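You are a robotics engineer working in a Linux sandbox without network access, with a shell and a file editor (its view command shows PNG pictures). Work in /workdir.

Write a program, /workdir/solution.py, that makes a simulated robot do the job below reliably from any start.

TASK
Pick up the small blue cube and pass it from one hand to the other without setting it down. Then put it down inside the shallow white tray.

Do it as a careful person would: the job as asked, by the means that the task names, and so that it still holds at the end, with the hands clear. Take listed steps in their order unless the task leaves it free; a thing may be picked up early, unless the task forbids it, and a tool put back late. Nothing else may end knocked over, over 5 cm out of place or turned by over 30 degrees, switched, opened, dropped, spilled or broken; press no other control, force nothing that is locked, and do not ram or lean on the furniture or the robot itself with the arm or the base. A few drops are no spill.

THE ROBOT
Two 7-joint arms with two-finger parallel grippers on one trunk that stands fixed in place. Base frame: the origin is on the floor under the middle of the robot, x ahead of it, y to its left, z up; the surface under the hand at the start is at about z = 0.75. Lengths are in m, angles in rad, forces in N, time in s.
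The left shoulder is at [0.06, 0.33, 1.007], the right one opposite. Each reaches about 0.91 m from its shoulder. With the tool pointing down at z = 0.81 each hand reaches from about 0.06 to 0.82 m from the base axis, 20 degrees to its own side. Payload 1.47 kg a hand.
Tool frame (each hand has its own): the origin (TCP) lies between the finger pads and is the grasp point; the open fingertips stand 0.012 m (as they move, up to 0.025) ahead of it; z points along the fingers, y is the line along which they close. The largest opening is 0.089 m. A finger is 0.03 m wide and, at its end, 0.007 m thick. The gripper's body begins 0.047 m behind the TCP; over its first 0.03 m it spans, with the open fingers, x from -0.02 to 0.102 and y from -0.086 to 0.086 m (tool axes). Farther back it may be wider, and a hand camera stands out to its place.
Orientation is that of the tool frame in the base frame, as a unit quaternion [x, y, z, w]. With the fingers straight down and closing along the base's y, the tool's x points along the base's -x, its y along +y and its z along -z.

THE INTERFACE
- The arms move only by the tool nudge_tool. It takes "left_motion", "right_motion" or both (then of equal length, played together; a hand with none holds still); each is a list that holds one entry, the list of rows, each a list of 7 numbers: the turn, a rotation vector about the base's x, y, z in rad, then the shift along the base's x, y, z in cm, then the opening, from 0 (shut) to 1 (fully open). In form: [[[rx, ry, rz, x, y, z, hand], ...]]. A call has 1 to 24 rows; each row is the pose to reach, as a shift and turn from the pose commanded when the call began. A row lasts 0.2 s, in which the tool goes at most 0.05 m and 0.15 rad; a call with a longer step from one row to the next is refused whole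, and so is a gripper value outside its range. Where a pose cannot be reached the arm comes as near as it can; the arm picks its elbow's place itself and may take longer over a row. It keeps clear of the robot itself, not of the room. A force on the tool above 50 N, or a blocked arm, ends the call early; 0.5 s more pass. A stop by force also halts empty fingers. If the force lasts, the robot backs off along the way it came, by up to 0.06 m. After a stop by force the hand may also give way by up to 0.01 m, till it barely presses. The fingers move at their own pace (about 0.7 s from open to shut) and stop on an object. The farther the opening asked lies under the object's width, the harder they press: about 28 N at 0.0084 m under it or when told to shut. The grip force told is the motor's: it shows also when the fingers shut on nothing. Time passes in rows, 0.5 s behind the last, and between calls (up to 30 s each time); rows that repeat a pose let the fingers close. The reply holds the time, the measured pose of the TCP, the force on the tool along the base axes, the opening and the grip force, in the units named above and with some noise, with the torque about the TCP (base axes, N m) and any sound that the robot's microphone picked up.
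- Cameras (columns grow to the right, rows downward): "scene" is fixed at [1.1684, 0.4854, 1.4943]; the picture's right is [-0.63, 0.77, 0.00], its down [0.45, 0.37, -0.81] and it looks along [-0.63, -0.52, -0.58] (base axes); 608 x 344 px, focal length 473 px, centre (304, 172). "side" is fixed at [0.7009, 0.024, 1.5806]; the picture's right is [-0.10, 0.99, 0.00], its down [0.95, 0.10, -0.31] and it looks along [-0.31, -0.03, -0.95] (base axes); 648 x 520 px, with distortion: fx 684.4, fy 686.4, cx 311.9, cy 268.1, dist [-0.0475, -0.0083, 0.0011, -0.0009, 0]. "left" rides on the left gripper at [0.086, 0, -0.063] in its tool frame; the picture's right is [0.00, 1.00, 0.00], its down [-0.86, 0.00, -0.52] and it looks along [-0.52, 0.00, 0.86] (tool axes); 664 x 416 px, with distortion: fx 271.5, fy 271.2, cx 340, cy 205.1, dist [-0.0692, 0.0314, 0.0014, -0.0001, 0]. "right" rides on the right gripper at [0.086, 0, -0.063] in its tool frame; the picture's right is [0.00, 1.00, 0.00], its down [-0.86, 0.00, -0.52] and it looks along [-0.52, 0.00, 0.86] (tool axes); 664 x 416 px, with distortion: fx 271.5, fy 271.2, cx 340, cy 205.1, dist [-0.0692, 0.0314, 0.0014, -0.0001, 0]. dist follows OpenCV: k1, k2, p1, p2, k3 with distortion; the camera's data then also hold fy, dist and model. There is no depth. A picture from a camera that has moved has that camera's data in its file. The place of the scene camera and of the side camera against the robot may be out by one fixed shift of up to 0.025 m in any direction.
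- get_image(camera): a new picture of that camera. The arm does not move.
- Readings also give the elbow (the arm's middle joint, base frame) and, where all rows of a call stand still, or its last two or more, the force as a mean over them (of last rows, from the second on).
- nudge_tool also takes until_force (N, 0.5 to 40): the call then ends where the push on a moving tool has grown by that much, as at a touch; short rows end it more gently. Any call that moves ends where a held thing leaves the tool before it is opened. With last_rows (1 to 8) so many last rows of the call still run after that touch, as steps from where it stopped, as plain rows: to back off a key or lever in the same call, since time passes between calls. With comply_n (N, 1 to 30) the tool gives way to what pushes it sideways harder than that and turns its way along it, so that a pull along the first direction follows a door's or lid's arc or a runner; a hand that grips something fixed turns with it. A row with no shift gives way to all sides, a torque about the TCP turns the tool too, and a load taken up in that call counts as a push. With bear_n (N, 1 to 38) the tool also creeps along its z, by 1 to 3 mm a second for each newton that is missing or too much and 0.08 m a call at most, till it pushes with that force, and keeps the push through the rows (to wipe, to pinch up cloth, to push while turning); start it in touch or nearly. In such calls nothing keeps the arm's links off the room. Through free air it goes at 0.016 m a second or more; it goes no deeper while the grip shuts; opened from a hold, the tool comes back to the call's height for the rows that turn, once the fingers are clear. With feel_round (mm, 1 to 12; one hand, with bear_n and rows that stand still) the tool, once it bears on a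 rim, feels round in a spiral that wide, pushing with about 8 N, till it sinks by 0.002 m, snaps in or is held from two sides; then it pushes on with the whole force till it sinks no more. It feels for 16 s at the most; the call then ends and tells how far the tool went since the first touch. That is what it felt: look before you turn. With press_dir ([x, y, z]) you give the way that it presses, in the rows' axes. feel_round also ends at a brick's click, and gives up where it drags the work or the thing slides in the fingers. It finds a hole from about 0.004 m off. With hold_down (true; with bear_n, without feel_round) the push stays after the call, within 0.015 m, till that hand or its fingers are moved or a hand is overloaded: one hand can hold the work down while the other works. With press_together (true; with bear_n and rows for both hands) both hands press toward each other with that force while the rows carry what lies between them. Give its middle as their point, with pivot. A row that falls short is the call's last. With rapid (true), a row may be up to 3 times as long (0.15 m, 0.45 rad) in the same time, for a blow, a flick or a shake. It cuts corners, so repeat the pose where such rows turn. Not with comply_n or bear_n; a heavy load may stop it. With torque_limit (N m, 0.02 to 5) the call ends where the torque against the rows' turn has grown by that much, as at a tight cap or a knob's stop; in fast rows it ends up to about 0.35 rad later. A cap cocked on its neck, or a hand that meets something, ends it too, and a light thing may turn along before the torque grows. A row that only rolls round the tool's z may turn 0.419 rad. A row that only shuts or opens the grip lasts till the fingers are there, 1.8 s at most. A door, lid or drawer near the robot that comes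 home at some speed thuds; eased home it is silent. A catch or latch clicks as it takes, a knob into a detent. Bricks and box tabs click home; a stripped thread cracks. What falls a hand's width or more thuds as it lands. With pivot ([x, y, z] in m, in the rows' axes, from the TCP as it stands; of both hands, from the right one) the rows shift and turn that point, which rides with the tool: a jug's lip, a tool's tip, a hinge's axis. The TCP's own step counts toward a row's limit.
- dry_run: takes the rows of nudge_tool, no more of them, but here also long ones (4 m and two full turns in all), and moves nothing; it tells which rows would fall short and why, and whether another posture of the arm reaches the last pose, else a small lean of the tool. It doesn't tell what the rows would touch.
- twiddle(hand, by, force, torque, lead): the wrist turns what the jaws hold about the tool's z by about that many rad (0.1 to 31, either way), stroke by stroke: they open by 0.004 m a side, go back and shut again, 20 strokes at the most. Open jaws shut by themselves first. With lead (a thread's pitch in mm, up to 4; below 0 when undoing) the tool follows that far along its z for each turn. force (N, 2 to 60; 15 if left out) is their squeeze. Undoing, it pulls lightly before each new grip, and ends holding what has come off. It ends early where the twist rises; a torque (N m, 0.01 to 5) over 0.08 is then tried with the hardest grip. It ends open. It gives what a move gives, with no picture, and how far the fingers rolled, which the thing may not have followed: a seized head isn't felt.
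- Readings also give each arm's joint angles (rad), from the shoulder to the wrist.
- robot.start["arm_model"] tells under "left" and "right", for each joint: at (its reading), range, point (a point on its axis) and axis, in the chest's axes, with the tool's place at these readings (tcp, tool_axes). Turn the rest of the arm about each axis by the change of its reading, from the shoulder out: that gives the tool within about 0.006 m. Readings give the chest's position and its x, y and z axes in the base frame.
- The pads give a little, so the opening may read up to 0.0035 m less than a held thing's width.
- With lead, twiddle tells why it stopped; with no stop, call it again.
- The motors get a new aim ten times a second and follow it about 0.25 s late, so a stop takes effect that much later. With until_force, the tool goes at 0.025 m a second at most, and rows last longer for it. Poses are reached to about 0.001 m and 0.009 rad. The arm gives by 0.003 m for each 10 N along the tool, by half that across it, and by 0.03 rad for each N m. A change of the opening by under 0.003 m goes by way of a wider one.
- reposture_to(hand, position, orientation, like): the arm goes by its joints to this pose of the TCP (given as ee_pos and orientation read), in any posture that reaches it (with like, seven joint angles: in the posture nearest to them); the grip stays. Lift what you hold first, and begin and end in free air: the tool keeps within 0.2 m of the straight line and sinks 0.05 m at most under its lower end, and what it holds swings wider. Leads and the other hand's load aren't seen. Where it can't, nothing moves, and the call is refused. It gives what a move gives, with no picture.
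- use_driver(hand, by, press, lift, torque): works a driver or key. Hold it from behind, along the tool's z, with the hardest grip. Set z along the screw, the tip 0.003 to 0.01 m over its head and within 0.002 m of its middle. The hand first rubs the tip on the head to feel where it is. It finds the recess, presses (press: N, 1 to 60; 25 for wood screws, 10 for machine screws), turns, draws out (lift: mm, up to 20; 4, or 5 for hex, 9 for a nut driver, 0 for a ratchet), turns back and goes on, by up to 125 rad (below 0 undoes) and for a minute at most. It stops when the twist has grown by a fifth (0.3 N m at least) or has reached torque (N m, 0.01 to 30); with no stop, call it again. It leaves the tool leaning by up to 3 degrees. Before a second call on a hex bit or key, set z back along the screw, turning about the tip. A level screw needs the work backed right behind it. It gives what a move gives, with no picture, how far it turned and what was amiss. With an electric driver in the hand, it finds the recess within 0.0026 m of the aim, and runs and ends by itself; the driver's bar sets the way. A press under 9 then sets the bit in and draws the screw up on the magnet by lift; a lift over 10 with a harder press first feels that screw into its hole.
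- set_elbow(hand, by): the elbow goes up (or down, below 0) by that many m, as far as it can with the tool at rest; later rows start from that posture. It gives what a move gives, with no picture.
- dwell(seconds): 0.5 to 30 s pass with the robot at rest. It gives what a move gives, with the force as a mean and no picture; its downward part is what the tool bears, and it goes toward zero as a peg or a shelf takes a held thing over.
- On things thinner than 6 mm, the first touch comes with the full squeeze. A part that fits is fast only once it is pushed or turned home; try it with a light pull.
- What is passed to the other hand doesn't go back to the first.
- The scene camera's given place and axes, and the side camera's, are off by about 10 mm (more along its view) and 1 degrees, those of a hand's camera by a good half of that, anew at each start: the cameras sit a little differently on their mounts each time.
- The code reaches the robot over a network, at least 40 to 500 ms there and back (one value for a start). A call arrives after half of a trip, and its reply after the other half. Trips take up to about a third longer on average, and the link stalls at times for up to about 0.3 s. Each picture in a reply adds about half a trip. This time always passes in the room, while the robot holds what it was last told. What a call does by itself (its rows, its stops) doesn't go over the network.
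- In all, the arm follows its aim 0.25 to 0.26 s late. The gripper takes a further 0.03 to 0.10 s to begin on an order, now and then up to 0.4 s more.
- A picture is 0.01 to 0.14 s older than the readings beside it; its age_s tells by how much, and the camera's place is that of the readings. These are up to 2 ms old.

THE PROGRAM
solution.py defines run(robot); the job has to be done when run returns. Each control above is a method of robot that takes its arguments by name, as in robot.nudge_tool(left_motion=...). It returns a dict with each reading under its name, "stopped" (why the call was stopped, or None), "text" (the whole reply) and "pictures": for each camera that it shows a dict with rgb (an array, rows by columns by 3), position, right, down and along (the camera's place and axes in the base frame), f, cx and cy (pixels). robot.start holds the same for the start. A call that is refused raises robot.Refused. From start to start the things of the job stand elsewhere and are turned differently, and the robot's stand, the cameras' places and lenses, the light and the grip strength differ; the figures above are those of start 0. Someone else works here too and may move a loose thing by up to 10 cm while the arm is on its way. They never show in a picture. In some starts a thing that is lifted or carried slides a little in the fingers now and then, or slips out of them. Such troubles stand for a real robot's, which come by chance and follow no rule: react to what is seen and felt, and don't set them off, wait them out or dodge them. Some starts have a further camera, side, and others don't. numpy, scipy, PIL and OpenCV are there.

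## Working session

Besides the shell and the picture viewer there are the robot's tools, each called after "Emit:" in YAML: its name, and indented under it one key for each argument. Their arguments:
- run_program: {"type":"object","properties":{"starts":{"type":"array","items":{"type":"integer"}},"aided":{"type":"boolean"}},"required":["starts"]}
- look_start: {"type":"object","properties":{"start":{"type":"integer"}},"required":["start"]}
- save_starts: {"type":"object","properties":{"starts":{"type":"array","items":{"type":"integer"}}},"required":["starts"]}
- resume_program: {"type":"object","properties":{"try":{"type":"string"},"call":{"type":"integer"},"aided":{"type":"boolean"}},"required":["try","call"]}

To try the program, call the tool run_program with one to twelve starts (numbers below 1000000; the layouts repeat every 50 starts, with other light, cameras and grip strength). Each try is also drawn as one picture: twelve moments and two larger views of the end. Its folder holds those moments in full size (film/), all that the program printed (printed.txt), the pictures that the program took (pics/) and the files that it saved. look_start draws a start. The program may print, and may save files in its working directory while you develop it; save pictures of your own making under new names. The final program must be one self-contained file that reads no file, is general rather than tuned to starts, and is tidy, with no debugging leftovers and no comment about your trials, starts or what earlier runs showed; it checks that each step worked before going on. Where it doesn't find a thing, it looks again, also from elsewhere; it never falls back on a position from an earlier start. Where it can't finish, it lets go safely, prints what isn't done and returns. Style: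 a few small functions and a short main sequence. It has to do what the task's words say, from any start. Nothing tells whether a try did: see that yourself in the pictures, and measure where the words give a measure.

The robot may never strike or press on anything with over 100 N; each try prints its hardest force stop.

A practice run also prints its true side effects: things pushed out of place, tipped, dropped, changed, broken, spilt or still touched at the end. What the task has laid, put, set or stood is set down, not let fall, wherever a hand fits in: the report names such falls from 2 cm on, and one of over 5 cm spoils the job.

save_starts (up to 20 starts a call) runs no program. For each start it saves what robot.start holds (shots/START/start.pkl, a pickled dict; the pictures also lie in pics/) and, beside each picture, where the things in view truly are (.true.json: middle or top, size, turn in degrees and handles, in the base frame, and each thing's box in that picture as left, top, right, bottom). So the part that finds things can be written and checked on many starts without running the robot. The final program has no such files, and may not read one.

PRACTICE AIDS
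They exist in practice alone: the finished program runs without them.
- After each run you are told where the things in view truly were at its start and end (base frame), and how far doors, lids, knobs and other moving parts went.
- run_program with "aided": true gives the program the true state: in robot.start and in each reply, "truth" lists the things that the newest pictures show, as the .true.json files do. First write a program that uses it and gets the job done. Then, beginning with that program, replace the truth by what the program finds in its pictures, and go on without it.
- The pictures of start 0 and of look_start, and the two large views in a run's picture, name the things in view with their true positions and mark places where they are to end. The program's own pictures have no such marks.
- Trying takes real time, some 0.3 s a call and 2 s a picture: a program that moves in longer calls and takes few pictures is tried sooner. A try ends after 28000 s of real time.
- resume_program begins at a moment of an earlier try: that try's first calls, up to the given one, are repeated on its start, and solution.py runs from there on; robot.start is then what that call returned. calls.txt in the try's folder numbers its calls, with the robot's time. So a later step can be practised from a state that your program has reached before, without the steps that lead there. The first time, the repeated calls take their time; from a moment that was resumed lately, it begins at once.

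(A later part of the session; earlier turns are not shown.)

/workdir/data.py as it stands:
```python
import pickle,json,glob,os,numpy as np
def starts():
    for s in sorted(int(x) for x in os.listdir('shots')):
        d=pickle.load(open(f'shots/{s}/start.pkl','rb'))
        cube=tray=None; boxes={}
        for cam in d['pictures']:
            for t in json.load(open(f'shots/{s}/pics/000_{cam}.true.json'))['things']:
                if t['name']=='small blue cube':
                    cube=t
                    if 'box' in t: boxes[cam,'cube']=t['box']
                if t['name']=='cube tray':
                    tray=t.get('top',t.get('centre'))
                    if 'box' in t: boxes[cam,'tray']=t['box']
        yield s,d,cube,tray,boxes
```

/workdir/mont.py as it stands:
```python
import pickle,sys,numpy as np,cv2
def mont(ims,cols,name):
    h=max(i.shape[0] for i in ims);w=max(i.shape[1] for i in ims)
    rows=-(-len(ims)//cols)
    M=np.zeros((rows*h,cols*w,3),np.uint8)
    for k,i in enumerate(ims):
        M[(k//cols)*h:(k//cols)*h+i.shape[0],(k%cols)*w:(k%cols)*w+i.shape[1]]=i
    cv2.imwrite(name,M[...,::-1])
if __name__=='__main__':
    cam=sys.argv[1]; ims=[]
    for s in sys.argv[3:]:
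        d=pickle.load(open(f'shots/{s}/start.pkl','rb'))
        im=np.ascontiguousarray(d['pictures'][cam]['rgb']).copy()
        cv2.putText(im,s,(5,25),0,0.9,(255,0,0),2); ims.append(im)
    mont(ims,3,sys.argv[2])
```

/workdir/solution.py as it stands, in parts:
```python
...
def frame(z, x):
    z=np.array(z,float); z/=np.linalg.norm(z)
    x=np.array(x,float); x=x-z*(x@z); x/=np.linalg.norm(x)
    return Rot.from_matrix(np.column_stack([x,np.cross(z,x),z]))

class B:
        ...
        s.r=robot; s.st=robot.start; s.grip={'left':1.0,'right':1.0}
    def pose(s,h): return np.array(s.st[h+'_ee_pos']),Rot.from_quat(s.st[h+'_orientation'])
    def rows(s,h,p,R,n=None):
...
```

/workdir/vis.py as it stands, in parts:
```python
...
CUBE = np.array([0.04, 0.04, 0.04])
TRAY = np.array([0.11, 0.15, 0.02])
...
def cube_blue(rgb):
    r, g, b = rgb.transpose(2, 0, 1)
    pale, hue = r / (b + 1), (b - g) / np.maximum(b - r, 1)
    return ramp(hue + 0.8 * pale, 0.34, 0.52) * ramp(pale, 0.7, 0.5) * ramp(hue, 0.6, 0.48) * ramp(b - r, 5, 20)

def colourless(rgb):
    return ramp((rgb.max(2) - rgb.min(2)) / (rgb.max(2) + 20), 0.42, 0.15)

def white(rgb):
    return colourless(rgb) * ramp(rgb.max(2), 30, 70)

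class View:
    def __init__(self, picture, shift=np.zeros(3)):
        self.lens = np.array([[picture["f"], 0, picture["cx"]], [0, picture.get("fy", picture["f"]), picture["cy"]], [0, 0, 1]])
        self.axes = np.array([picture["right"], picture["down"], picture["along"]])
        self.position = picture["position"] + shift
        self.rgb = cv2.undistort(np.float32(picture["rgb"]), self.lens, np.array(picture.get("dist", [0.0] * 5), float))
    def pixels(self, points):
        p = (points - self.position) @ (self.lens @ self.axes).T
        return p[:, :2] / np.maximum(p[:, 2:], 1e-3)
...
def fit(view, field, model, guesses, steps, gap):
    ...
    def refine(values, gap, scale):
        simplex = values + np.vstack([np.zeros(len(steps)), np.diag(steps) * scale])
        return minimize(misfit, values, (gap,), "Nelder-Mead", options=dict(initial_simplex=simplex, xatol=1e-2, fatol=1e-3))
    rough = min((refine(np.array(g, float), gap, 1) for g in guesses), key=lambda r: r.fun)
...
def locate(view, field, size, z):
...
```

View /workdir/view/a.png

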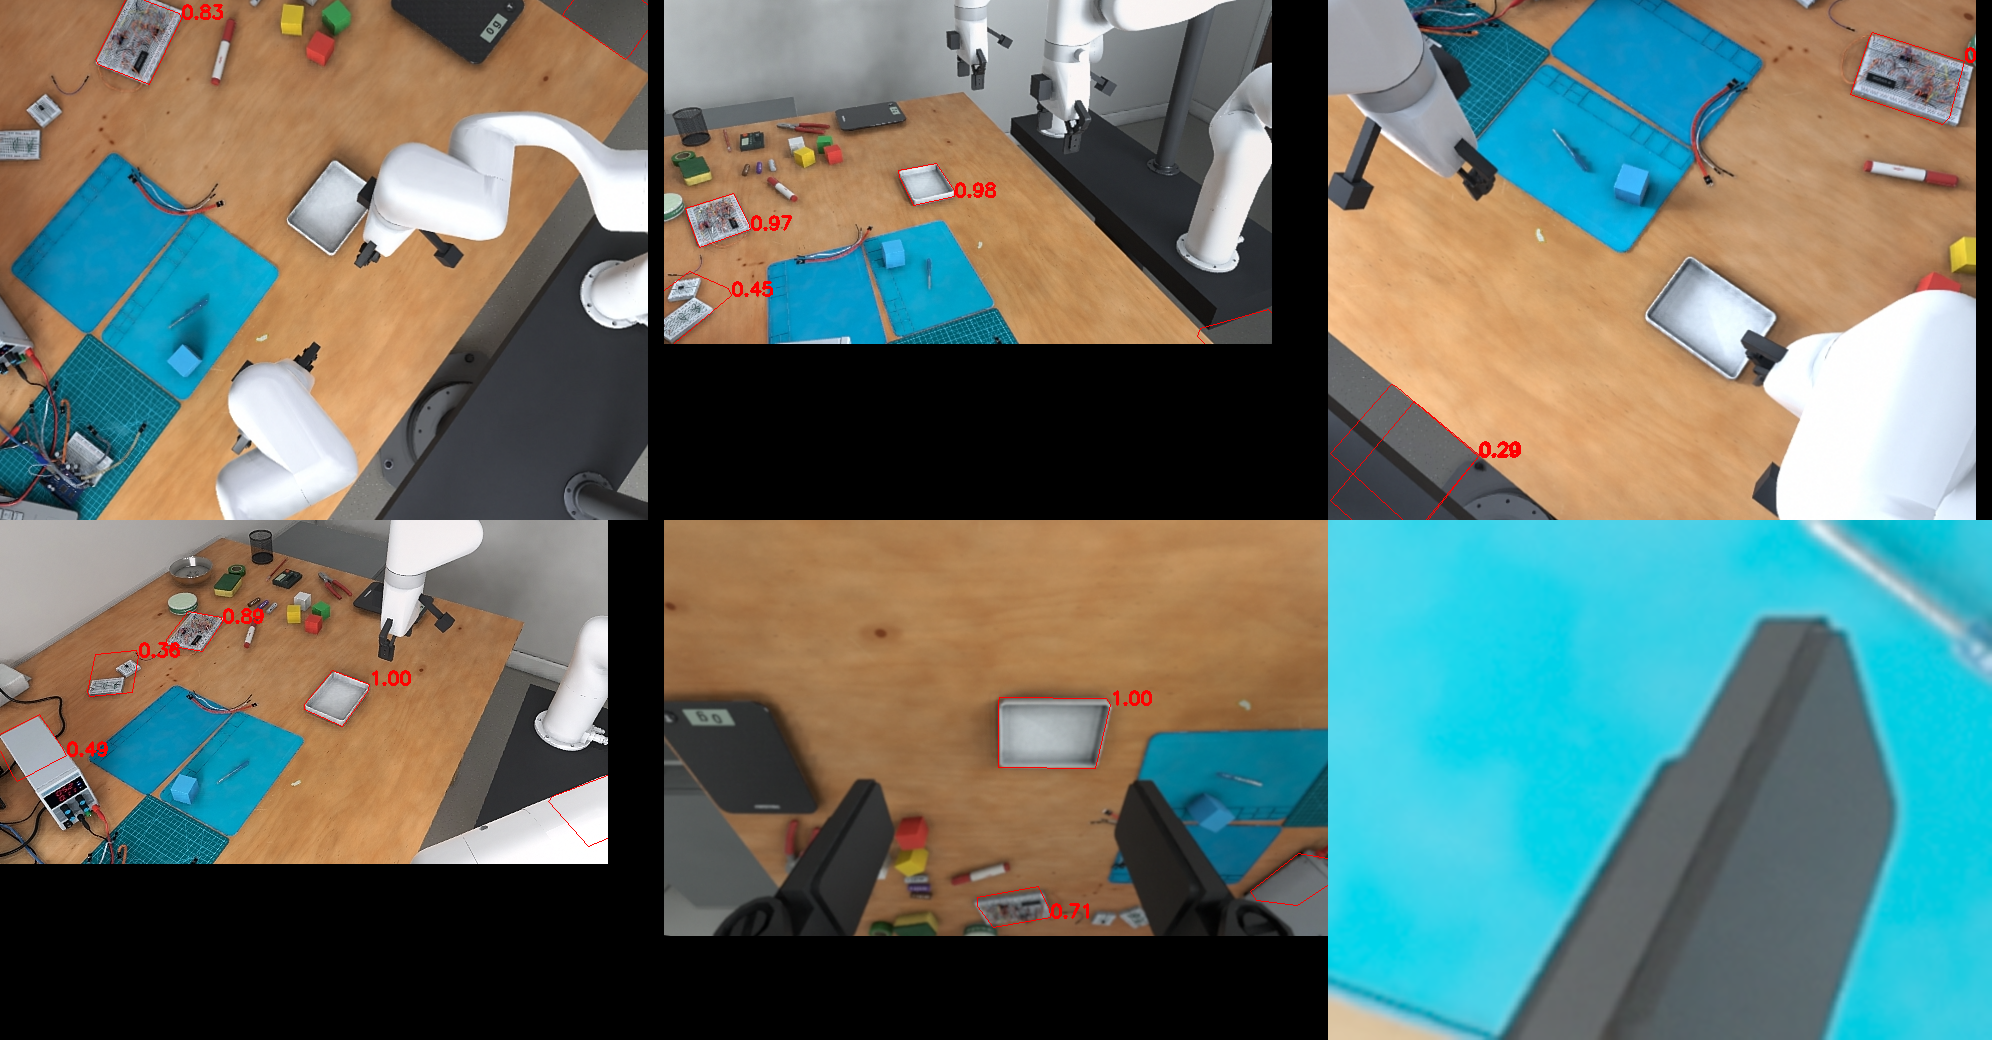

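```bash
cd /workdir; cat > t3.py <<'E'
from data import *
from vis import *
from mont import mont
import sys
def finger(sign,w=0.0889,ch=0.003,L=0.02):
    prof=[(-0.015,-L),(-0.015,0.012-ch),(-0.015+ch,0.012),(0.015-ch,0.012),(0.015,0.012-ch),(0.015,-L)]
    return np.array([(x,sign*(w/2+t),z) for x,z in prof for t in (0,0.007)])
ims=[];res=[]
for s,d,cube,tray,boxes in starts():
    for h in ('left','right'):
        v=View(d['pictures'][h]); R=Rotation.from_quat(d[h+'_orientation']); p=np.array(d[h+'_ee_pos'])
        F=[R.apply(finger(k))+p for k in (-1,1)]
        field=colourless(v.rgb)
        sh,sc=fit(v,field,lambda *e:[f-R.apply(e) for f in F],[(0,0,0),(0.005,0,0),(-0.005,0,0),(0,0.005,0),(0,-0.005,0)],(0.005,0.005,0.005),16)
        v2=View(d['pictures'][h],R.apply(sh))
        def err(v):
            o=[]
            for f,tr in((locate(v,cube_blue(v.rgb),CUBE,0.772),cube['centre']),(locate(v,white(v.rgb),TRAY,0.76),tray)):
                g=[x for x in f if np.hypot(x[1]-tr[0],x[2]-tr[1])<0.05 and x[0]>0.8]
                o+= [(g[0][1]-tr[0])*1e3,(g[0][2]-tr[1])*1e3] if g else [np.nan]*2
            return o
        res.append([*(sh*1e3),sc,*err(v),*err(v2)])
        im=np.uint8(v.rgb).copy()
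        for f in F: cv2.polylines(im,[cv2.convexHull(np.int32(v2.pixels(f)*16))],True,(255,0,0),1,cv2.LINE_AA,4)
        cv2.putText(im,f'{s} {h} {sc:.2f}',(280,260),0,0.6,(255,0,0),2)
        ims.append(im[235:400,130:550])
np.set_printoptions(precision=1,suppress=True,linewidth=150)
res=np.array(res); print(np.nanmean(res,0),np.nanstd(res,0),np.nanmax(abs(res),0),sep='\n'); print(np.sort(res[:,3]*100))
mont(ims[:32],4,'view/a.png')
E
python3 t3.py
```

```text
[-2.1  0.5  2.2  0.6  1.5 -0.7  0.7 -1.6  1.  -0.7  1.3 -0.8]
[4.  3.  5.3 0.1 6.  6.5 5.8 5.7 4.5 4.  3.3 3.6]
[ 9.7  6.8 15.5  0.7 15.5 28.6 13.5 19.5 11.  14.3  8.9  9.4]
[33.  39.2 39.8 40.9 45.1 45.5 46.1 50.1 50.7 51.1 52.2 52.2 52.3 52.9 53.4 53.4 53.4 53.9 53.9 54.3 54.8 54.9 55.3 55.4 55.8 56.1 57.  57.4 57.6
 57.7 58.  58.  58.6 58.8 58.8 59.1 59.1 59.4 60.9 61.2 61.5 62.1 62.7 62.8 63.4 63.8 64.8 65.7 66.  66.3 66.8 67.  67.  67.9 68.  68.4 68.4 68.5
 69.8 69.9 70.5 70.8 70.9 71.4 71.4 72.1 72.4 72.7 72.9 73.2]
```

View /workdir/view/a.png

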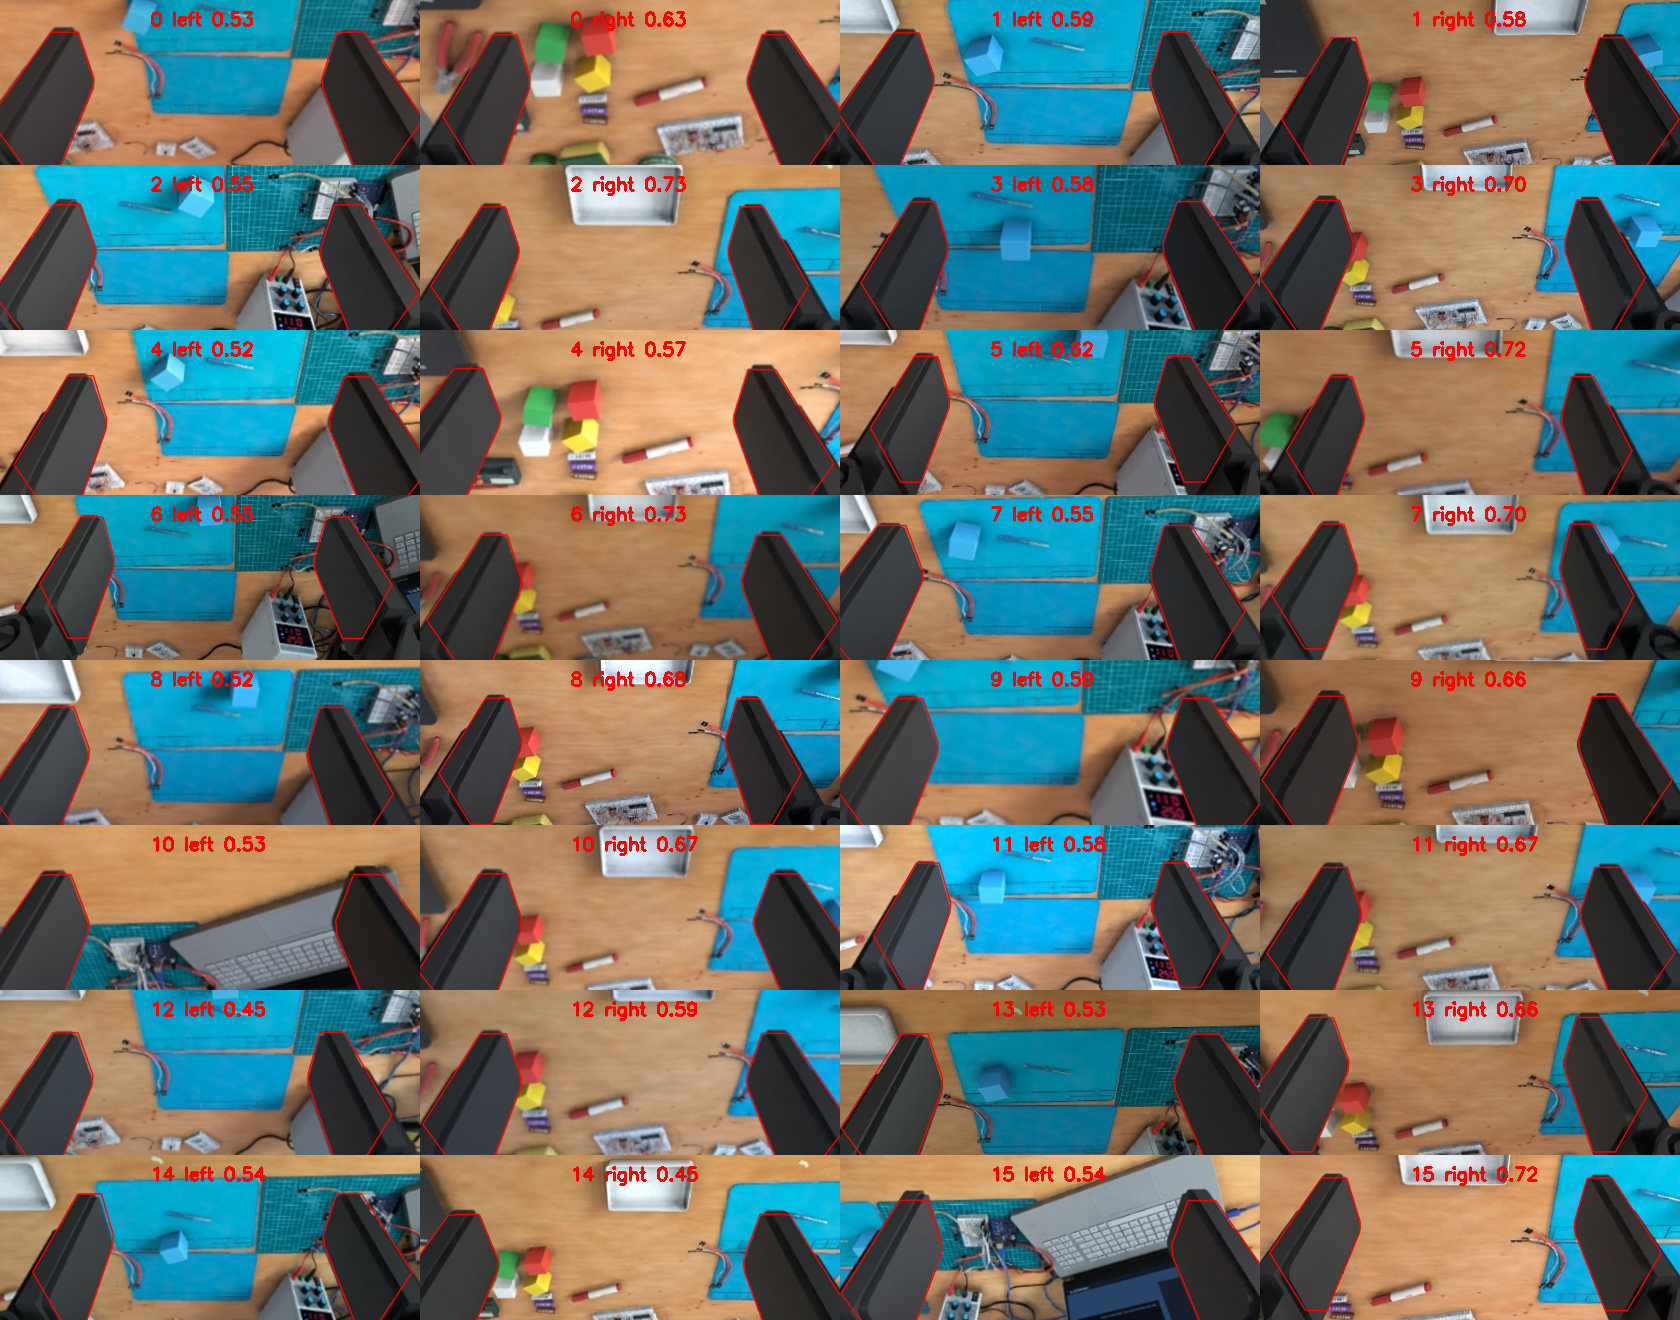

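```bash
cd /workdir; cat > core.py <<'E'
"""Pick up the blue cube, pass it to the other hand and set it down in the white tray.

Poses are 4 x 4 matrices in the base frame. Like the tool's, a thing's z axis points down.
"""
import itertools
from collections import namedtuple

import cv2
import numpy as np
from scipy.ndimage import map_coordinates
from scipy.optimize import minimize
from scipy.spatial.transform import Rotation

TABLE_Z = 0.75
FLOOR_Z = TABLE_Z + 0.002      # top of a mat or of the tray's floor
SHOULDER = np.array([0.06, 0.33])
REACH = 0.93
GRIP_OFFSET = 0.013            # TCP this far short of the cube's middle: room for the other hand
LEAN = np.radians(30)          # with this lean the hand's camera looks straight down
MEETING = (0.50, 0.02, 0.92)   # where the cube changes hands
TRIES = 6


class Failed(Exception):
    """A step did not work."""


# ---------------------------------------------------------------- geometry

def pose(position=(0, 0, 0), turn=(0, 0, 0)):
    matrix = np.eye(4)
    matrix[:3, :3] = Rotation.from_rotvec(turn).as_matrix()
    matrix[:3, 3] = position
    return matrix


def upright(x, y, z, heading):
    """The pose with z down and x (a tool's camera side) along the heading."""
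    return pose((x, y, z), (0, 0, heading)) @ pose(turn=(np.pi, 0, 0))


def leaned(frame, angle):
    return frame @ pose(turn=(0, angle, 0))


def backed_off(frame, distance):
    return frame @ pose((0, 0, -distance))


def raised(frame, height):
    return pose((0, 0, height)) @ frame


def apply(frame, points):
    return points @ frame[:3, :3].T + frame[:3, 3]


def difference(start, goal):
    """The turn and the shift, in base axes, that lead from one pose to another."""
    return Rotation.from_matrix(goal[:3, :3] @ start[:3, :3].T).as_rotvec(), goal[:3, 3] - start[:3, 3]


def is_near(a, b, distance, angle):
    turn, shift = difference(a, b)
    return np.linalg.norm(shift) < distance and np.linalg.norm(turn) < angle


def quarter_turns(frame):
    return [frame @ pose(turn=(0, 0, k * np.pi / 2)) for k in range(4)]


def facing(frames, direction):
    """The frames, those whose x points most along the direction first."""
    return sorted(frames, key=lambda frame: -frame[:2, 0] @ direction[:2])


# ---------------------------------------------------------------- vision

def ramp(value, zero, one):
    return np.clip((value - zero) / (one - zero), 0, 1)


def cube_blue(rgb):
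    """0 to 1 for each pixel: the cube's blue is paler and less green than that of the mats."""
    r, g, b = rgb.transpose(2, 0, 1)
    pale, hue = r / (b + 1), (b - g) / np.maximum(b - r, 1)
    return ramp(hue + 0.8 * pale, 0.34, 0.52) * ramp(pale, 0.7, 0.5) * ramp(hue, 0.6, 0.48) * ramp(b - r, 5, 20)


def colourless(rgb):
    return ramp(np.ptp(rgb, axis=2) / (rgb.max(2) + 20), 0.42, 0.15)


def white(rgb):
    return colourless(rgb) * ramp(rgb.max(2), 50, 100)


Thing = namedtuple("Thing", "name size colour rest_z")
CUBE = Thing("cube", (0.04, 0.04, 0.04), cube_blue, FLOOR_Z + 0.02)
TRAY = Thing("tray", (0.11, 0.15, 0.02), white, TABLE_Z + 0.01)
UNIT_BOX = np.array(list(itertools.product((-0.5, 0.5), repeat=3)))
FINGERTIP = np.array([(side * x, y, z) for side in (-1, 1) for y in (0.0452, 0.0525)
                      for x, z in ((0.012, 0.012), (0.015, 0.009), (0.015, -0.02))])


class View:
    """A picture without distortion, and its camera."""

    def __init__(self, picture, shift=0):
        self.position = np.add(picture["position"], shift)
        lens = np.array([[picture["f"], 0, picture["cx"]],
                         [0, picture.get("fy", picture["f"]), picture["cy"]], [0, 0, 1]])
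        self.matrix = lens @ [picture["right"], picture["down"], picture["along"]]
        self.rgb = cv2.undistort(np.float32(picture["rgb"]), lens, np.float64(picture.get("dist", [0] * 5)))

    def outline(self, corners):
        p = (corners - self.position) @ self.matrix.T
        return cv2.convexHull(np.float32(p[:, :2] / np.maximum(p[:, 2:], 1e-3)))[:, 0]

    def point(self, pixel, z):
        ray = np.linalg.solve(self.matrix, [*pixel, 1])
        return self.position + ray * (z - self.position[2]) / min(ray[2], -1e-3)


def contrast(field, outline, gap):
    """How much higher the field is just inside the outline than just outside (1 at best)."""
    edges = np.roll(outline, -1, 0) - outline
    lengths = np.linalg.norm(edges, axis=1)
    inward = edges[:, ::-1] * [-1, 1] / lengths[:, None]
    points = outline + np.linspace(0.05, 0.95, 10)[:, None, None] * edges
    offsets = np.array([1, 0.5, -0.5, -1])[:, None, None, None] * gap * inward
    values = map_coordinates(field, (points + offsets).T[::-1], order=1, mode="nearest")
    return (values @ [0.5, 0.5, -0.5, -0.5]).mean(1) @ lengths / lengths.sum()


def fit(field, outlines, guesses, steps, gap):
    """The score and the values at which outlines(*values) match the field best."""
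    def misfit(values, gap):
        return -np.mean([contrast(field, outline, gap) for outline in outlines(*values)])

    def improve(values, gap, scale):
        simplex = values + np.vstack([np.zeros(len(steps)), scale * np.diag(steps)])
        return minimize(misfit, simplex[0], (gap,), "Nelder-Mead",
                        options=dict(initial_simplex=simplex, xatol=1e-2, fatol=1e-3))

    rough = min((improve(guess, gap, 1) for guess in guesses), key=lambda result: result.fun)
    fine = improve(rough.x, max(1.5, gap / 3), 0.3).x
    return -misfit(fine, max(2.5, gap / 2)), fine


def fit_thing(view, field, thing, position, headings):
    """The score and the pose of the thing, level and at the given height, near a position."""
    x, y, z = position

    def outlines(x, y, heading):
        return [view.outline(apply(upright(x, y, z, heading), UNIT_BOX * thing.size))]

    gap = min(16, 0.2 * np.sqrt(cv2.contourArea(outlines(x, y, 0)[0])))
    score, (x, y, heading) = fit(field, outlines, [(x, y, h) for h in headings], (0.008, 0.008, 0.25), gap)
    return score, upright(x, y, z, heading)


def detect(view, thing):
    """The pose of the thing, resting anywhere in reach, or None."""
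    field = thing.colour(view.rgb)
    mask = cv2.morphologyEx(np.uint8(cv2.GaussianBlur(field, (0, 0), 1) > 0.55), cv2.MORPH_OPEN, np.ones((5, 5)))
    _, _, stats, middles = cv2.connectedComponentsWithStats(mask)
    best_score, best = 0.6, None
    for area, middle in zip(stats[1:, cv2.CC_STAT_AREA], middles[1:]):
        position = view.point(middle, thing.rest_z)
        expected = cv2.contourArea(view.outline(position + UNIT_BOX * thing.size))
        if 0.3 * expected < area < 2.5 * expected and np.linalg.norm(abs(position[:2]) - SHOULDER) < REACH:
            score, found = fit_thing(view, field, thing, position, np.arange(6) * np.pi / 6)
            if score > best_score:
                best_score, best = score, found
    return best


def track(view, thing, expected):
    """The pose of the thing close to an expected pose, where it may be partly hidden."""
    heading = np.arctan2(expected[1, 0], expected[0, 0])
    score, found = fit_thing(view, thing.colour(view.rgb), thing, expected[:3, 3], heading + np.array([0, -0.4, 0.4]))
    if score < 0.35:
        raise Failed(f"the {thing.name} is not where it was expected")
    return facing(quarter_turns(found), expected[:3, 0])[0]


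# ---------------------------------------------------------------- one hand

class Hand:
    def __init__(self, robot, name):
        self.robot, self.name, self.readings = robot, name, robot.start
        self.side = 1 if name == "left" else -1
        self.shoulder = SHOULDER * [1, self.side]
        self.home = leaned(upright(0.50, 0.32 * self.side, 0.93, 0), LEAN)
        self.opening = 1.0
        self.camera_shift = np.zeros(3)   # the camera's mounting error, in tool axes
        self.held = np.eye(4)             # the cube's pose in the tool frame

    @property
    def pose(self):
        turn = Rotation.from_quat(self.readings[self.name + "_orientation"]).as_rotvec()
        return pose(self.readings[self.name + "_ee_pos"], turn)

    @property
    def holding(self):
        return self.opening == 0 and 0.033 < self.readings[self.name + "_width"] < 0.06

    def motion(self, steps):
        rows = [[*map(float, turn), *map(float, 100 * shift), self.opening] for turn, shift in steps]
        return {self.name + "_motion": [rows]}

    def can_reach(self, *goals):
        reply = self.robot.dry_run(**self.motion([difference(self.pose, goal) for goal in goals]))
        return "fall short" not in reply["text"]

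    def travel(self, goal, step, **guard):
        """Go straight towards the goal; returns why the hand was stopped, or None."""
        for _ in range(4):
            turn, shift = difference(self.pose, goal)
            count = int(max(np.linalg.norm(shift) / step, np.linalg.norm(turn) / 0.12)) + 1
            steps = [(turn * k / count, shift * k / count) for k in range(1, min(count, 24) + 1)]
            self.readings = self.robot.nudge_tool(**self.motion(steps), **guard)
            if self.readings["stopped"] or count <= 24:
                break
        return self.readings["stopped"]

    def move(self, goal, gently=False):
        """Go to the goal; gently, any touch ends the move."""
        stopped = self.travel(goal, 0.005, until_force=6) if gently else self.travel(goal, 0.03)
        if stopped:
            raise Failed(f"the {self.name} hand was stopped: {stopped}")
        if not is_near(self.pose, goal, 0.008, 0.05):
            raise Failed(f"the {self.name} hand did not reach its goal")

    def set_opening(self, opening):
        self.opening = opening
        self.readings = self.robot.nudge_tool(**self.motion([(np.zeros(3), np.zeros(3))]))

    def check_hold(self):
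        if not self.holding:
            raise Failed(f"the cube is not in the {self.name} hand")

    def take(self, cube):
        """Shut the fingers on the cube, which stands at the given pose."""
        self.set_opening(0.0)
        self.check_hold()
        self.held = np.linalg.inv(self.pose) @ cube
        self.held[1, 3] = 0

    def carrying(self, cube):
        """The tool pose that brings the held cube to the given pose."""
        return cube @ np.linalg.inv(self.held)

    def view(self, camera=None):
        picture = self.robot.get_image(camera=camera or self.name)["pictures"][camera or self.name]
        return View(picture, 0 if camera else self.pose[:3, :3] @ self.camera_shift)

    def calibrate(self):
        """Find the camera's mounting error from where it shows the open fingertips."""
        view, tool = self.view(), self.pose

        def outlines(*shift):
            return [view.outline(apply(tool, FINGERTIP * [1, side, 1] - shift)) for side in (-1, 1)]

        guesses = 0.005 * np.array([(0, 0, 0), (1, 0, 0), (-1, 0, 0), (0, 1, 0), (0, -1, 0)])
        score, shift = fit(colourless(view.rgb), outlines, guesses, (0.005,) * 3, 16)
        if score > 0.4:
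            self.camera_shift = shift

    def withdraw(self):
        """Back away and go home, with the fingers open unless they hold the cube."""
        if not self.holding and self.opening == 0:
            self.set_opening(1.0)
        if not is_near(self.pose, self.home, 0.02, 0.1):
            self.travel(backed_off(self.pose, 0.08), 0.02)
            self.travel(self.home, 0.03)
        if not self.holding and self.opening != 1:
            self.set_opening(1.0)


# ---------------------------------------------------------------- the steps

def get_ready(hand):
    """Swing the camera to the far side, by the way that the wrist allows, and calibrate it."""
    hand.move(upright(*hand.home[:3, 3], -hand.side * np.pi / 2))
    hand.move(hand.home)
    hand.calibrate()


def search(hand, thing):
    """Look with the hand's camera and the fixed ones, from here and then from other places."""
    cameras = [None] + [name for name in ("side", "scene") if name in hand.robot.start["pictures"]]
    for lookout in (None, (0.62, 0.12), (0.42, 0.10), (0.55, 0.40)):
        if lookout:
            hand.move(leaned(upright(lookout[0], lookout[1] * hand.side, 0.98, 0), LEAN))
        for camera in cameras:
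            found = detect(hand.view(camera), thing)
            if found is not None:
                return found
    raise Failed(f"the {thing.name} was not found")


def plan_grasp(hand, cube, in_tray):
    """A grasp in reach, leaning about the closing axis: (the cube's pose, the tool's pose on it)."""
    outward = cube[:2, 3] - hand.shoulder
    spare = pose((*(0.015 * outward / np.linalg.norm(outward)), 0))
    leans, offset = ((0, 15, 30), 0.023) if in_tray else ((30, 40, 15, 50), GRIP_OFFSET)
    for lean, turned in itertools.product(np.radians(leans), facing(quarter_turns(cube), outward)[:2]):
        grasp = leaned(backed_off(turned, offset), lean)
        if turned[:2, 0] @ outward > 0.5 * np.linalg.norm(outward) and \
                hand.can_reach(backed_off(grasp, 0.08), spare @ grasp):
            return turned, np.linalg.inv(turned) @ grasp
    raise Failed(f"the cube is out of the {hand.name} hand's reach")


def pick_up(hand):
    cube = search(hand, CUBE)
    for _ in range(TRIES):
        planned, grasp = plan_grasp(hand, cube, False)
        hand.move(backed_off(planned @ grasp, 0.08))
        cube = facing(quarter_turns(search(hand, CUBE)), planned[:3, 0])[0]
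        if is_near(cube, planned, 0.01, 0.15):
            break
    hand.move(cube @ grasp, gently=True)
    seen = track(hand.view(), CUBE, cube)
    if not is_near(seen, cube, 0.008, 0.2):
        raise Failed("the cube has moved")
    hand.take(seen)
    hand.move(raised(backed_off(hand.pose, 0.04), 0.05))
    hand.check_hold()


def pass_cube(giver, taker):
    """The hands meet face to face; the taker grips the two sides that the giver leaves free."""
    if not giver.holding:
        pick_up(giver)
    meeting = np.array(MEETING) * [1, giver.side, 1]
    giver.move(giver.carrying(pose(meeting, (-giver.side * np.pi / 2, 0, 0)) @ upright(0, 0, 0, 0)))
    giver.check_hold()
    cube = upright(*(giver.pose @ giver.held)[:3, 3], giver.side * np.pi / 2)
    front = pose(turn=(0, np.pi / 2, 0))   # from the level cube to the taker's tool, camera on top
    taker.move(backed_off(cube @ front, 0.15))
    for distance in (0.07, GRIP_OFFSET):
        taker.move(backed_off(cube @ front, distance), gently=distance < 0.05)
        cube = track(taker.view(), CUBE, cube)
    taker.move(backed_off(cube @ front, GRIP_OFFSET), gently=True)
    taker.take(cube @ front)
    giver.set_opening(1.0)
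    taker.readings = giver.readings
    taker.check_hold()


def set_down(hand, spot):
    """Lower the held cube from just above the spot till it touches, let go and rise."""
    hand.check_hold()
    if not hand.travel(hand.carrying(raised(spot, -0.012)), 0.002, until_force=3):
        raise Failed("the cube did not touch down")
    hand.check_hold()
    hand.set_opening(0.7)
    hand.move(raised(hand.pose, 0.12))
    hand.set_opening(1.0)


def is_inside(cube, tray, margin):
    return np.all(abs(apply(np.linalg.inv(tray), cube[:3, 3])[:2]) < np.array(TRAY.size[:2]) / 2 - margin)


def put_in_tray(hand):
    if not hand.holding:
        pick_up(hand)
    hand.move(hand.carrying(upright(0.55, 0.15 * hand.side, 0.90, 0)))
    tray = search(hand, TRAY)
    for _ in range(TRIES):
        spot = facing(quarter_turns(raised(tray, CUBE.rest_z - TRAY.rest_z)), tray[:2, 3] - hand.shoulder)[0]
        hand.move(hand.carrying(raised(spot, 0.11)))
        planned, tray = tray, search(hand, TRAY)
        if is_near(tray, planned, 0.01, np.inf):
            break
    hand.move(hand.carrying(raised(spot, 0.04)))
    tray = track(hand.view(), TRAY, tray)
    if not is_inside(spot, tray, 0.04):
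        raise Failed("the tray has moved")
    set_down(hand, spot)
    if not is_inside(search(hand, CUBE), search(hand, TRAY), 0.02):
        raise Failed("the cube is not inside the tray")


def attempt(step, *hands):
    """Do a step; if it fails, draw the hands back and begin it again."""
    for _ in range(TRIES):
        try:
            return step(*hands)
        except Failed as problem:
            print(f"{step.__name__}: {problem}")
            for hand in reversed(hands):
                hand.withdraw()
    raise Failed(f"{step.__name__} did not work in {TRIES} tries")


def run(robot):
    giver, taker = Hand(robot, "left"), Hand(robot, "right")
    try:
        attempt(get_ready, taker)
        attempt(get_ready, giver)
        attempt(pass_cube, giver, taker)
        giver.withdraw()
        attempt(put_in_tray, taker)
        print("Done: the cube was passed and stands in the tray.")
    except (Failed, robot.Refused) as problem:
        print(f"Not done: {problem}")
E
cat > devtail.py <<'E'


# ======== development wrapper ========
import pickle as _pk, time as _time
_LOG=[]; _TR={}
class _Rob:
    def __init__(s,r): s.r=r; s.start=r.start; s.Refused=r.Refused; s.last=r.start; s.note(r.start)
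    def note(s,o):
        for t in o.get('truth',[]):
            if t['name']=='small blue cube': _TR['cube']=t
            if t['name']=='cube tray' and 'top' in t: _TR['tray']=dict(t,centre=t['top'])
    def __getattr__(s,n):
        def f(**k):
            o=getattr(s.r,n)(**k); s.note(o)
            if n=='get_image':
                _LOG.append(dict(kind='pic',cam=k['camera'],pic=o['pictures'][k['camera']],truth=dict(_TR),read={a:b for a,b in s.last.items() if a not in('pictures','truth','text','arm_model')}))
            elif n=='dry_run':
                if 'every' not in o['text']: print('   dry',o['text'][:110])
            else:
                s.last=o
                _LOG.append(dict(kind='move',read={a:b for a,b in o.items() if a not in('pictures','truth','text')}))
                h='left' if 'left_motion' in k or k.get('hand')=='left' else 'right'
                print(f"   t{o['t']} {n[:5]} {h[0]} {o[h+'_ee_pos']} w{o[h+'_width']} F{o[h+'_ft_force']} q{np.round(o[h+'_joint angles'],1).tolist()}",(o['stopped'] or '')[:110])
            return o
        return f
def _show(tag,thing,m,score=None):
    if m is None: print('  ',tag,thing.name,None); return
    s=f'   {tag} {thing.name} {np.round(m[:3,3],4)} h{np.degrees(np.arctan2(m[1,0],m[0,0])):.0f}'
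    if thing.name in _TR:
        t=_TR[thing.name]; s+=f" ERR {np.round((m[:3,3]-t['centre'])*1e3,1)} {(np.degrees(np.arctan2(m[1,0],m[0,0]))-t['yaw']+45)%90-45:.0f} tilt {t.get('tilt')}"
    print(s,_LOG[-1].get('cam'),'' if score is None else f'score {score:.2f}')
_ft=fit_thing
def fit_thing(view,field,thing,position,headings):
    sc,m=_ft(view,field,thing,position,headings); _show('fit' if len(headings)>3 else 'track',thing,m,sc)
    _LOG[-1].setdefault('fits',[]).append((thing.name,np.array(position),list(headings),sc,m,view.position)); return sc,m
_cal=Hand.calibrate
def _c(s):
    _cal(s); print('   calib',s.name,np.round(s.camera_shift*1e3,1)); _LOG[-1]['calib']=s.camera_shift
Hand.calibrate=_c
_run=run
def run(robot):
    t=_time.process_time()
    try: _run(_Rob(robot))
    finally:
        print('cpu',round(_time.process_time()-t,1))
        _pk.dump(_LOG,open('log.pkl','wb'))
E
cat > mk.sh <<'E'
#!/bin/bash
cd /workdir; cat core.py devtail.py > solution.py; python3 -m py_compile solution.py
E
chmod +x mk.sh; ./mk.sh
```

```text
(no output)
```

Emit:
run_program:
  starts: [0,10]
  aided: true

```text
start 0: the program ran to its end; ended at 64 s after 37 calls; force stops 0; side effects: none; picture: runs/004_start0/film.png
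truly, at the start (base frame, m): small blue cube middle [0.657, 0.039, 0.772], turned -117.0 degrees; cube tray top [0.57, -0.14, 0.752], turned -94.0 degrees; cube tray middle [0.57, -0.14, 0.76], turned -90.0 degrees; small cube middle [0.78, -0.375, 0.77], turned -82.0 degrees; small cube middle [0.795, -0.445, 0.77], turned -104.0 degrees; small cube middle [0.86, -0.39, 0.77], turned -59.0 degrees; parts scale middle [0.625, -0.615, 0.759], turned -90.0 degrees; mini screwdriver middle [0.66, 0.181, 0.756], turned -106.0 degrees; near silicone mat middle [0.668, 0.163, 0.752], turned -88.0 degrees; small cube middle [0.875, -0.465, 0.77], turned -87.0 degrees; parts scale tare button middle [0.539, -0.67, 0.769], slid to -0.0 (shut 0.0, open 0.002); white ribbon connector middle [0.596, 0.384, 0.753], turned -85.0 degrees; jumper pin middle [0.773, -0.039, 0.751], turned -86.0 degrees; four-way jumper plug middle [0.745, -0.02, 0.751], turned -121.0 degrees; marker pen middle [0.93, -0.26, 0.759], turned -65.0 degrees; jumper pin middle [0.766, -0.024, 0.751], turned -101.0 degrees
truly, at the end (base frame, m): small blue cube middle [0.569, -0.141, 0.774], turned 1.0 degrees; cube tray top [0.57, -0.14, 0.752], turned -94.0 degrees; cube tray middle [0.57, -0.14, 0.76], turned -90.0 degrees; white ribbon connector middle [0.596, 0.384, 0.753], turned -85.0 degrees; white jumper ribbon middle [0.598, 0.459, 0.771]; four-way jumper plug middle [0.745, -0.02, 0.751], turned -121.0 degrees; jumper pin middle [0.773, -0.039, 0.751], turned -86.0 degrees; jumper pin middle [0.766, -0.024, 0.751], turned -101.0 degrees; mini screwdriver middle [0.66, 0.181, 0.756], turned -106.0 degrees; green craft mat middle [0.672, 0.464, 0.751], turned -89.0 degrees; near silicone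 mat middle [0.668, 0.163, 0.752], turned -88.0 degrees; white jumper wire middle [0.821, 0.029, 0.753]; spare ribbon cable middle [0.815, 0.038, 0.753]; small cube middle [0.78, -0.375, 0.77], turned -82.0 degrees; black jumper wire middle [0.823, 0.03, 0.753]; small cube middle [0.795, -0.445, 0.77], turned -104.0 degrees
truly, parts that move: parts scale tare button slides from 0 (shut) to 2 (open) mm: -0 at the start, -0 to -0 on the way, -0 at the end
, 1.7, 1.3, 2.6, -0.3, -0.6, -0.0] 
   t42.2 nudge l [0.4576, 0.1007, 0.9203] w0.0888 F[-0.8, -0.1, 0.4] q[-1.4, 1.7, 1.2, 2.8, -0.4, -0.4, -0.0] 
   t45.6 nudge l [0.5009, 0.3213, 0.9299] w0.0888 F[0.3, -0.6, 0.3] q[-2.6, 0.4, 2.5, 2.7, -0.6, 0.3, 0.5] 
   t49.8 nudge r [0.5512, -0.1504, 0.9134] w0.0398 F[0.6, -0.1, 0.6] q[2.7, -0.3, -2.2, 1.9, -0.3, 1.0, 0.6] 
   fit tray [ 0.5708 -0.1392  0.76  ] h0 ERR [0.8 0.8 8. ] 4 tilt None right score 0.95
   fit tray [0.4816 0.1765 0.76  ] h41 ERR [-88.4 316.5   8. ] 45 tilt None right score 0.08
   fit tray [ 0.1978 -0.5209  0.76  ] h1 ERR [-372.2 -380.9    8. ] 5 tilt None right score 0.44
   fit tray [0.1262 0.3751 0.76  ] h179 ERR [-443.8  515.1    8. ] 3 tilt None right score 0.41
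   t51.8 nudge r [0.5712, -0.1397, 0.8949] w0.0398 F[0.6, -0.8, -0.5] q[2.7, -0.5, -2.3, 1.8, -0.4, 1.0, 0.6] 
   fit tray [ 0.5702 -0.1396  0.76  ] h0 ERR [0.2 0.4 8. ] 4 tilt None right score 0.82
   fit tray [0.4946 0.1665 0.76  ] h90 ERR [-75.4 306.5   8. ] 4 tilt None right score 0.21
   fit tray [ 0.1853 -0.5167  0.76  ] h123 ERR [-384.7 -376.7    8. ] 37 tilt None right score 0.36
   fit tray [0.1271 0.3503 0.76  ] h-2 ERR [-442.9  490.3    8. ] 2 tilt None right score 0.48
   t54.1 nudge r [0.5709, -0.1365, 0.827] w0.0398 F[0.7, 1.1, -1.2] q[2.8, -0.6, -2.3, 1.9, -0.5, 0.9, 0.7] 
   track tray [ 0.5698 -0.1397  0.76  ] h0 ERR [-0.2  0.3  8. ] 4 tilt None right score 0.78
   t59.4 nudge r [0.5706, -0.1405, 0.7883] w0.0398 F[-0.6, 0.3, 0.5] q[2.8, -0.7, -2.3, 1.9, -0.7, 0.8, 0.8] stopped in row 22 (right hand): the force on the tool changed by as much as was asked; the commanded pose now 
   t60.4 nudge r [0.5706, -0.1406, 0.7883] w0.0622 F[0.4, 0.4, 0.3] q[2.8, -0.7, -2.3, 1.9, -0.7, 0.8, 0.8] 
   t62.0 nudge r [0.5699, -0.1428, 0.9088] w0.0622 F[0.8, -0.2, -0.3] q[2.6, -0.5, -2.1, 1.8, -0.5, 1.1, 0.7] 
   t63.0 nudge r [0.57, -0.1423, 0.9093] w0.0888 F[-0.2, 0.6, 0.6] q[2.6, -0.5, -2.1, 1.8, -0.5, 1.1, 0.7] 
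   fit cube [ 0.5685 -0.1403  0.772 ] h0 ERR [-0.5  0.7 -2. ] -1 tilt 180 right score 0.98
   fit tray [ 0.5704 -0.1396  0.76  ] h-180 ERR [0.4 0.4 8. ] 4 tilt None right score 0.95
   fit tray [0.494  0.1858 0.76  ] h90 ERR [-76.  325.8   8. ] 4 tilt None right score 0.22
   fit tray [ 0.1982 -0.5514  0.76  ] h2 ERR [-371.8 -411.4    8. ] 6 tilt None right score 0.34
   fit tray [0.1258 0.3983 0.76  ] h179 ERR [-444.2  538.3    8. ] 3 tilt None right score 0.45
Done: the cube was passed and stands in the tray.
cpu 5.1

start 10: the program ran to its end; ended at 30 s after 21 calls; force stops 0; side effects: none; picture: runs/004_start10/film.png
truly, at the start (base frame, m): small blue cube middle [0.823, 0.256, 0.773], turned 88.0 degrees; cube tray top [0.67, -0.14, 0.752], turned -94.0 degrees; cube tray middle [0.67, -0.14, 0.76], turned -90.0 degrees; navy ribbon plug middle [0.703, 0.511, 0.768], turned -89.0 degrees; laptop space key middle [0.687, 0.792, 0.768], slid to -0.0 (shut 0.0, open 0.001)
truly, at the end (base frame, m): small blue cube middle [0.823, 0.256, 0.773], turned 88.0 degrees; cube tray top [0.67, -0.14, 0.752], turned -94.0 degrees; cube tray middle [0.67, -0.14, 0.76], turned -90.0 degrees; parts scale middle [0.725, -0.615, 0.759], turned -90.0 degrees; small cube middle [0.88, -0.375, 0.77], turned -82.0 degrees; white jumper ribbon middle [0.698, 0.458, 0.771]; white ribbon connector middle [0.696, 0.383, 0.753], turned -85.0 degrees; purple jumper ribbon middle [0.726, 0.472, 0.774]; navy ribbon plug middle [0.703, 0.511, 0.768], turned -89.0 degrees; small cube middle [0.895, -0.445, 0.77], turned -104.0 degrees
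truly, parts that move: laptop space key slides from 0 (shut) to 1 (open) mm: -0 at the start, -0 to -0 on the way, -0 at the end; parts scale tare button slides from 0 (shut) to 2 (open) mm: -0 at the start, -0 to -0 on the way, -0 at the end
05] w0.089 F[-0.4, 0.4, -0.6] q[1.1, -0.1, -1.1, 2.2, -0.1, 1.0, -1.4] 
   t7.1 nudge r [0.5007, -0.3207, 0.9288] w0.089 F[0.7, -0.4, 0.3] q[0.4, -0.3, -0.5, 2.7, -0.5, 0.3, 0.4] 
   calib right [-2.3 -3.4  9.2]
   t11.1 nudge l [0.4543, 0.4022, 0.9423] w0.0886 F[0.6, -0.2, 0.3] q[-2.4, -2.0, 0.7, 2.2, 1.5, 2.5, 3.1] 
get_ready: the left hand did not reach its goal
   t12.9 nudge l [0.4549, 0.4016, 1.0218] w0.0886 F[0.4, 0.4, -1.0] q[-2.4, -1.7, 0.7, 2.0, 1.3, 2.4, 3.0] 
   t14.1 nudge l [0.4563, 0.3987, 1.0181] w0.0886 F[-0.4, -0.3, -0.1] q[-2.6, -1.9, 0.5, 2.0, 1.5, 2.7, 3.1] 
   t15.1 nudge l [0.4571, 0.3979, 1.017] w0.0886 F[-0.4, 0.0, 0.5] q[-2.6, -1.9, 0.5, 2.0, 1.5, 2.7, 3.1] 
get_ready: the left hand did not reach its goal
   t16.9 nudge l [0.456, 0.4009, 1.0978] w0.0886 F[0.3, 0.0, -0.1] q[-2.6, -1.6, 0.5, 1.8, 1.4, 2.6, 3.1] 
   t17.8 nudge l [0.4568, 0.4002, 1.0962] w0.0886 F[0.4, -0.3, -0.3] q[-2.7, -1.7, 0.4, 1.8, 1.4, 2.7, 3.1] 
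   t18.8 nudge l [0.4567, 0.4002, 1.0963] w0.0886 F[0.3, 0.2, 1.4] q[-2.7, -1.7, 0.4, 1.8, 1.4, 2.7, 3.1] 
get_ready: the left hand did not reach its goal
   t20.0 nudge l [0.4547, 0.4005, 1.1164] w0.0886 F[-0.2, -0.2, -0.1] q[-2.7, -1.6, 0.4, 1.7, 1.4, 2.7, 3.1] 
   t20.9 nudge l [0.4547, 0.4004, 1.1163] w0.0886 F[-0.4, 0.7, -0.6] q[-2.7, -1.6, 0.4, 1.7, 1.4, 2.7, 3.1] 
   t21.9 nudge l [0.4547, 0.4004, 1.1163] w0.0886 F[0.1, -0.2, -0.7] q[-2.7, -1.6, 0.4, 1.7, 1.4, 2.7, 3.1] 
get_ready: the left hand did not reach its goal
   t22.8 nudge l [0.4548, 0.4004, 1.1175] w0.0886 F[0.1, 0.6, 0.7] q[-2.7, -1.6, 0.4, 1.7, 1.4, 2.7, 3.1] 
   t23.8 nudge l [0.4547, 0.4004, 1.1175] w0.0886 F[0.1, -0.5, 0.3] q[-2.7, -1.6, 0.4, 1.7, 1.4, 2.7, 3.1] 
   t24.7 nudge l [0.4547, 0.4004, 1.1175] w0.0886 F[-0.4, 0.2, 0.1] q[-2.7, -1.6, 0.4, 1.7, 1.4, 2.7, 3.1] 
get_ready: the left hand did not reach its goal
   t25.7 nudge l [0.4547, 0.4004, 1.1175] w0.0886 F[0.0, -0.1, 0.3] q[-2.7, -1.6, 0.4, 1.7, 1.4, 2.7, 3.1] 
   t26.6 nudge l [0.4547, 0.4004, 1.1175] w0.0886 F[-0.7, -0.3, -0.9] q[-2.7, -1.6, 0.4, 1.7, 1.4, 2.7, 3.1] 
   t27.6 nudge l [0.4547, 0.4004, 1.1175] w0.0886 F[0.6, -0.2, 0.3] q[-2.7, -1.6, 0.4, 1.7, 1.4, 2.7, 3.1] 
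get_ready: the left hand did not reach its goal
   t28.6 nudge l [0.4547, 0.4004, 1.1175] w0.0886 F[0.0, 0.0, 0.1] q[-2.7, -1.6, 0.4, 1.7, 1.4, 2.7, 3.1] 
   t29.6 nudge l [0.4547, 0.4004, 1.1175] w0.0886 F[-0.3, 0.0, 0.1] q[-2.7, -1.6, 0.4, 1.7, 1.4, 2.7, 3.1] 
Not done: get_ready did not work in 6 tries
cpu 0.4
```

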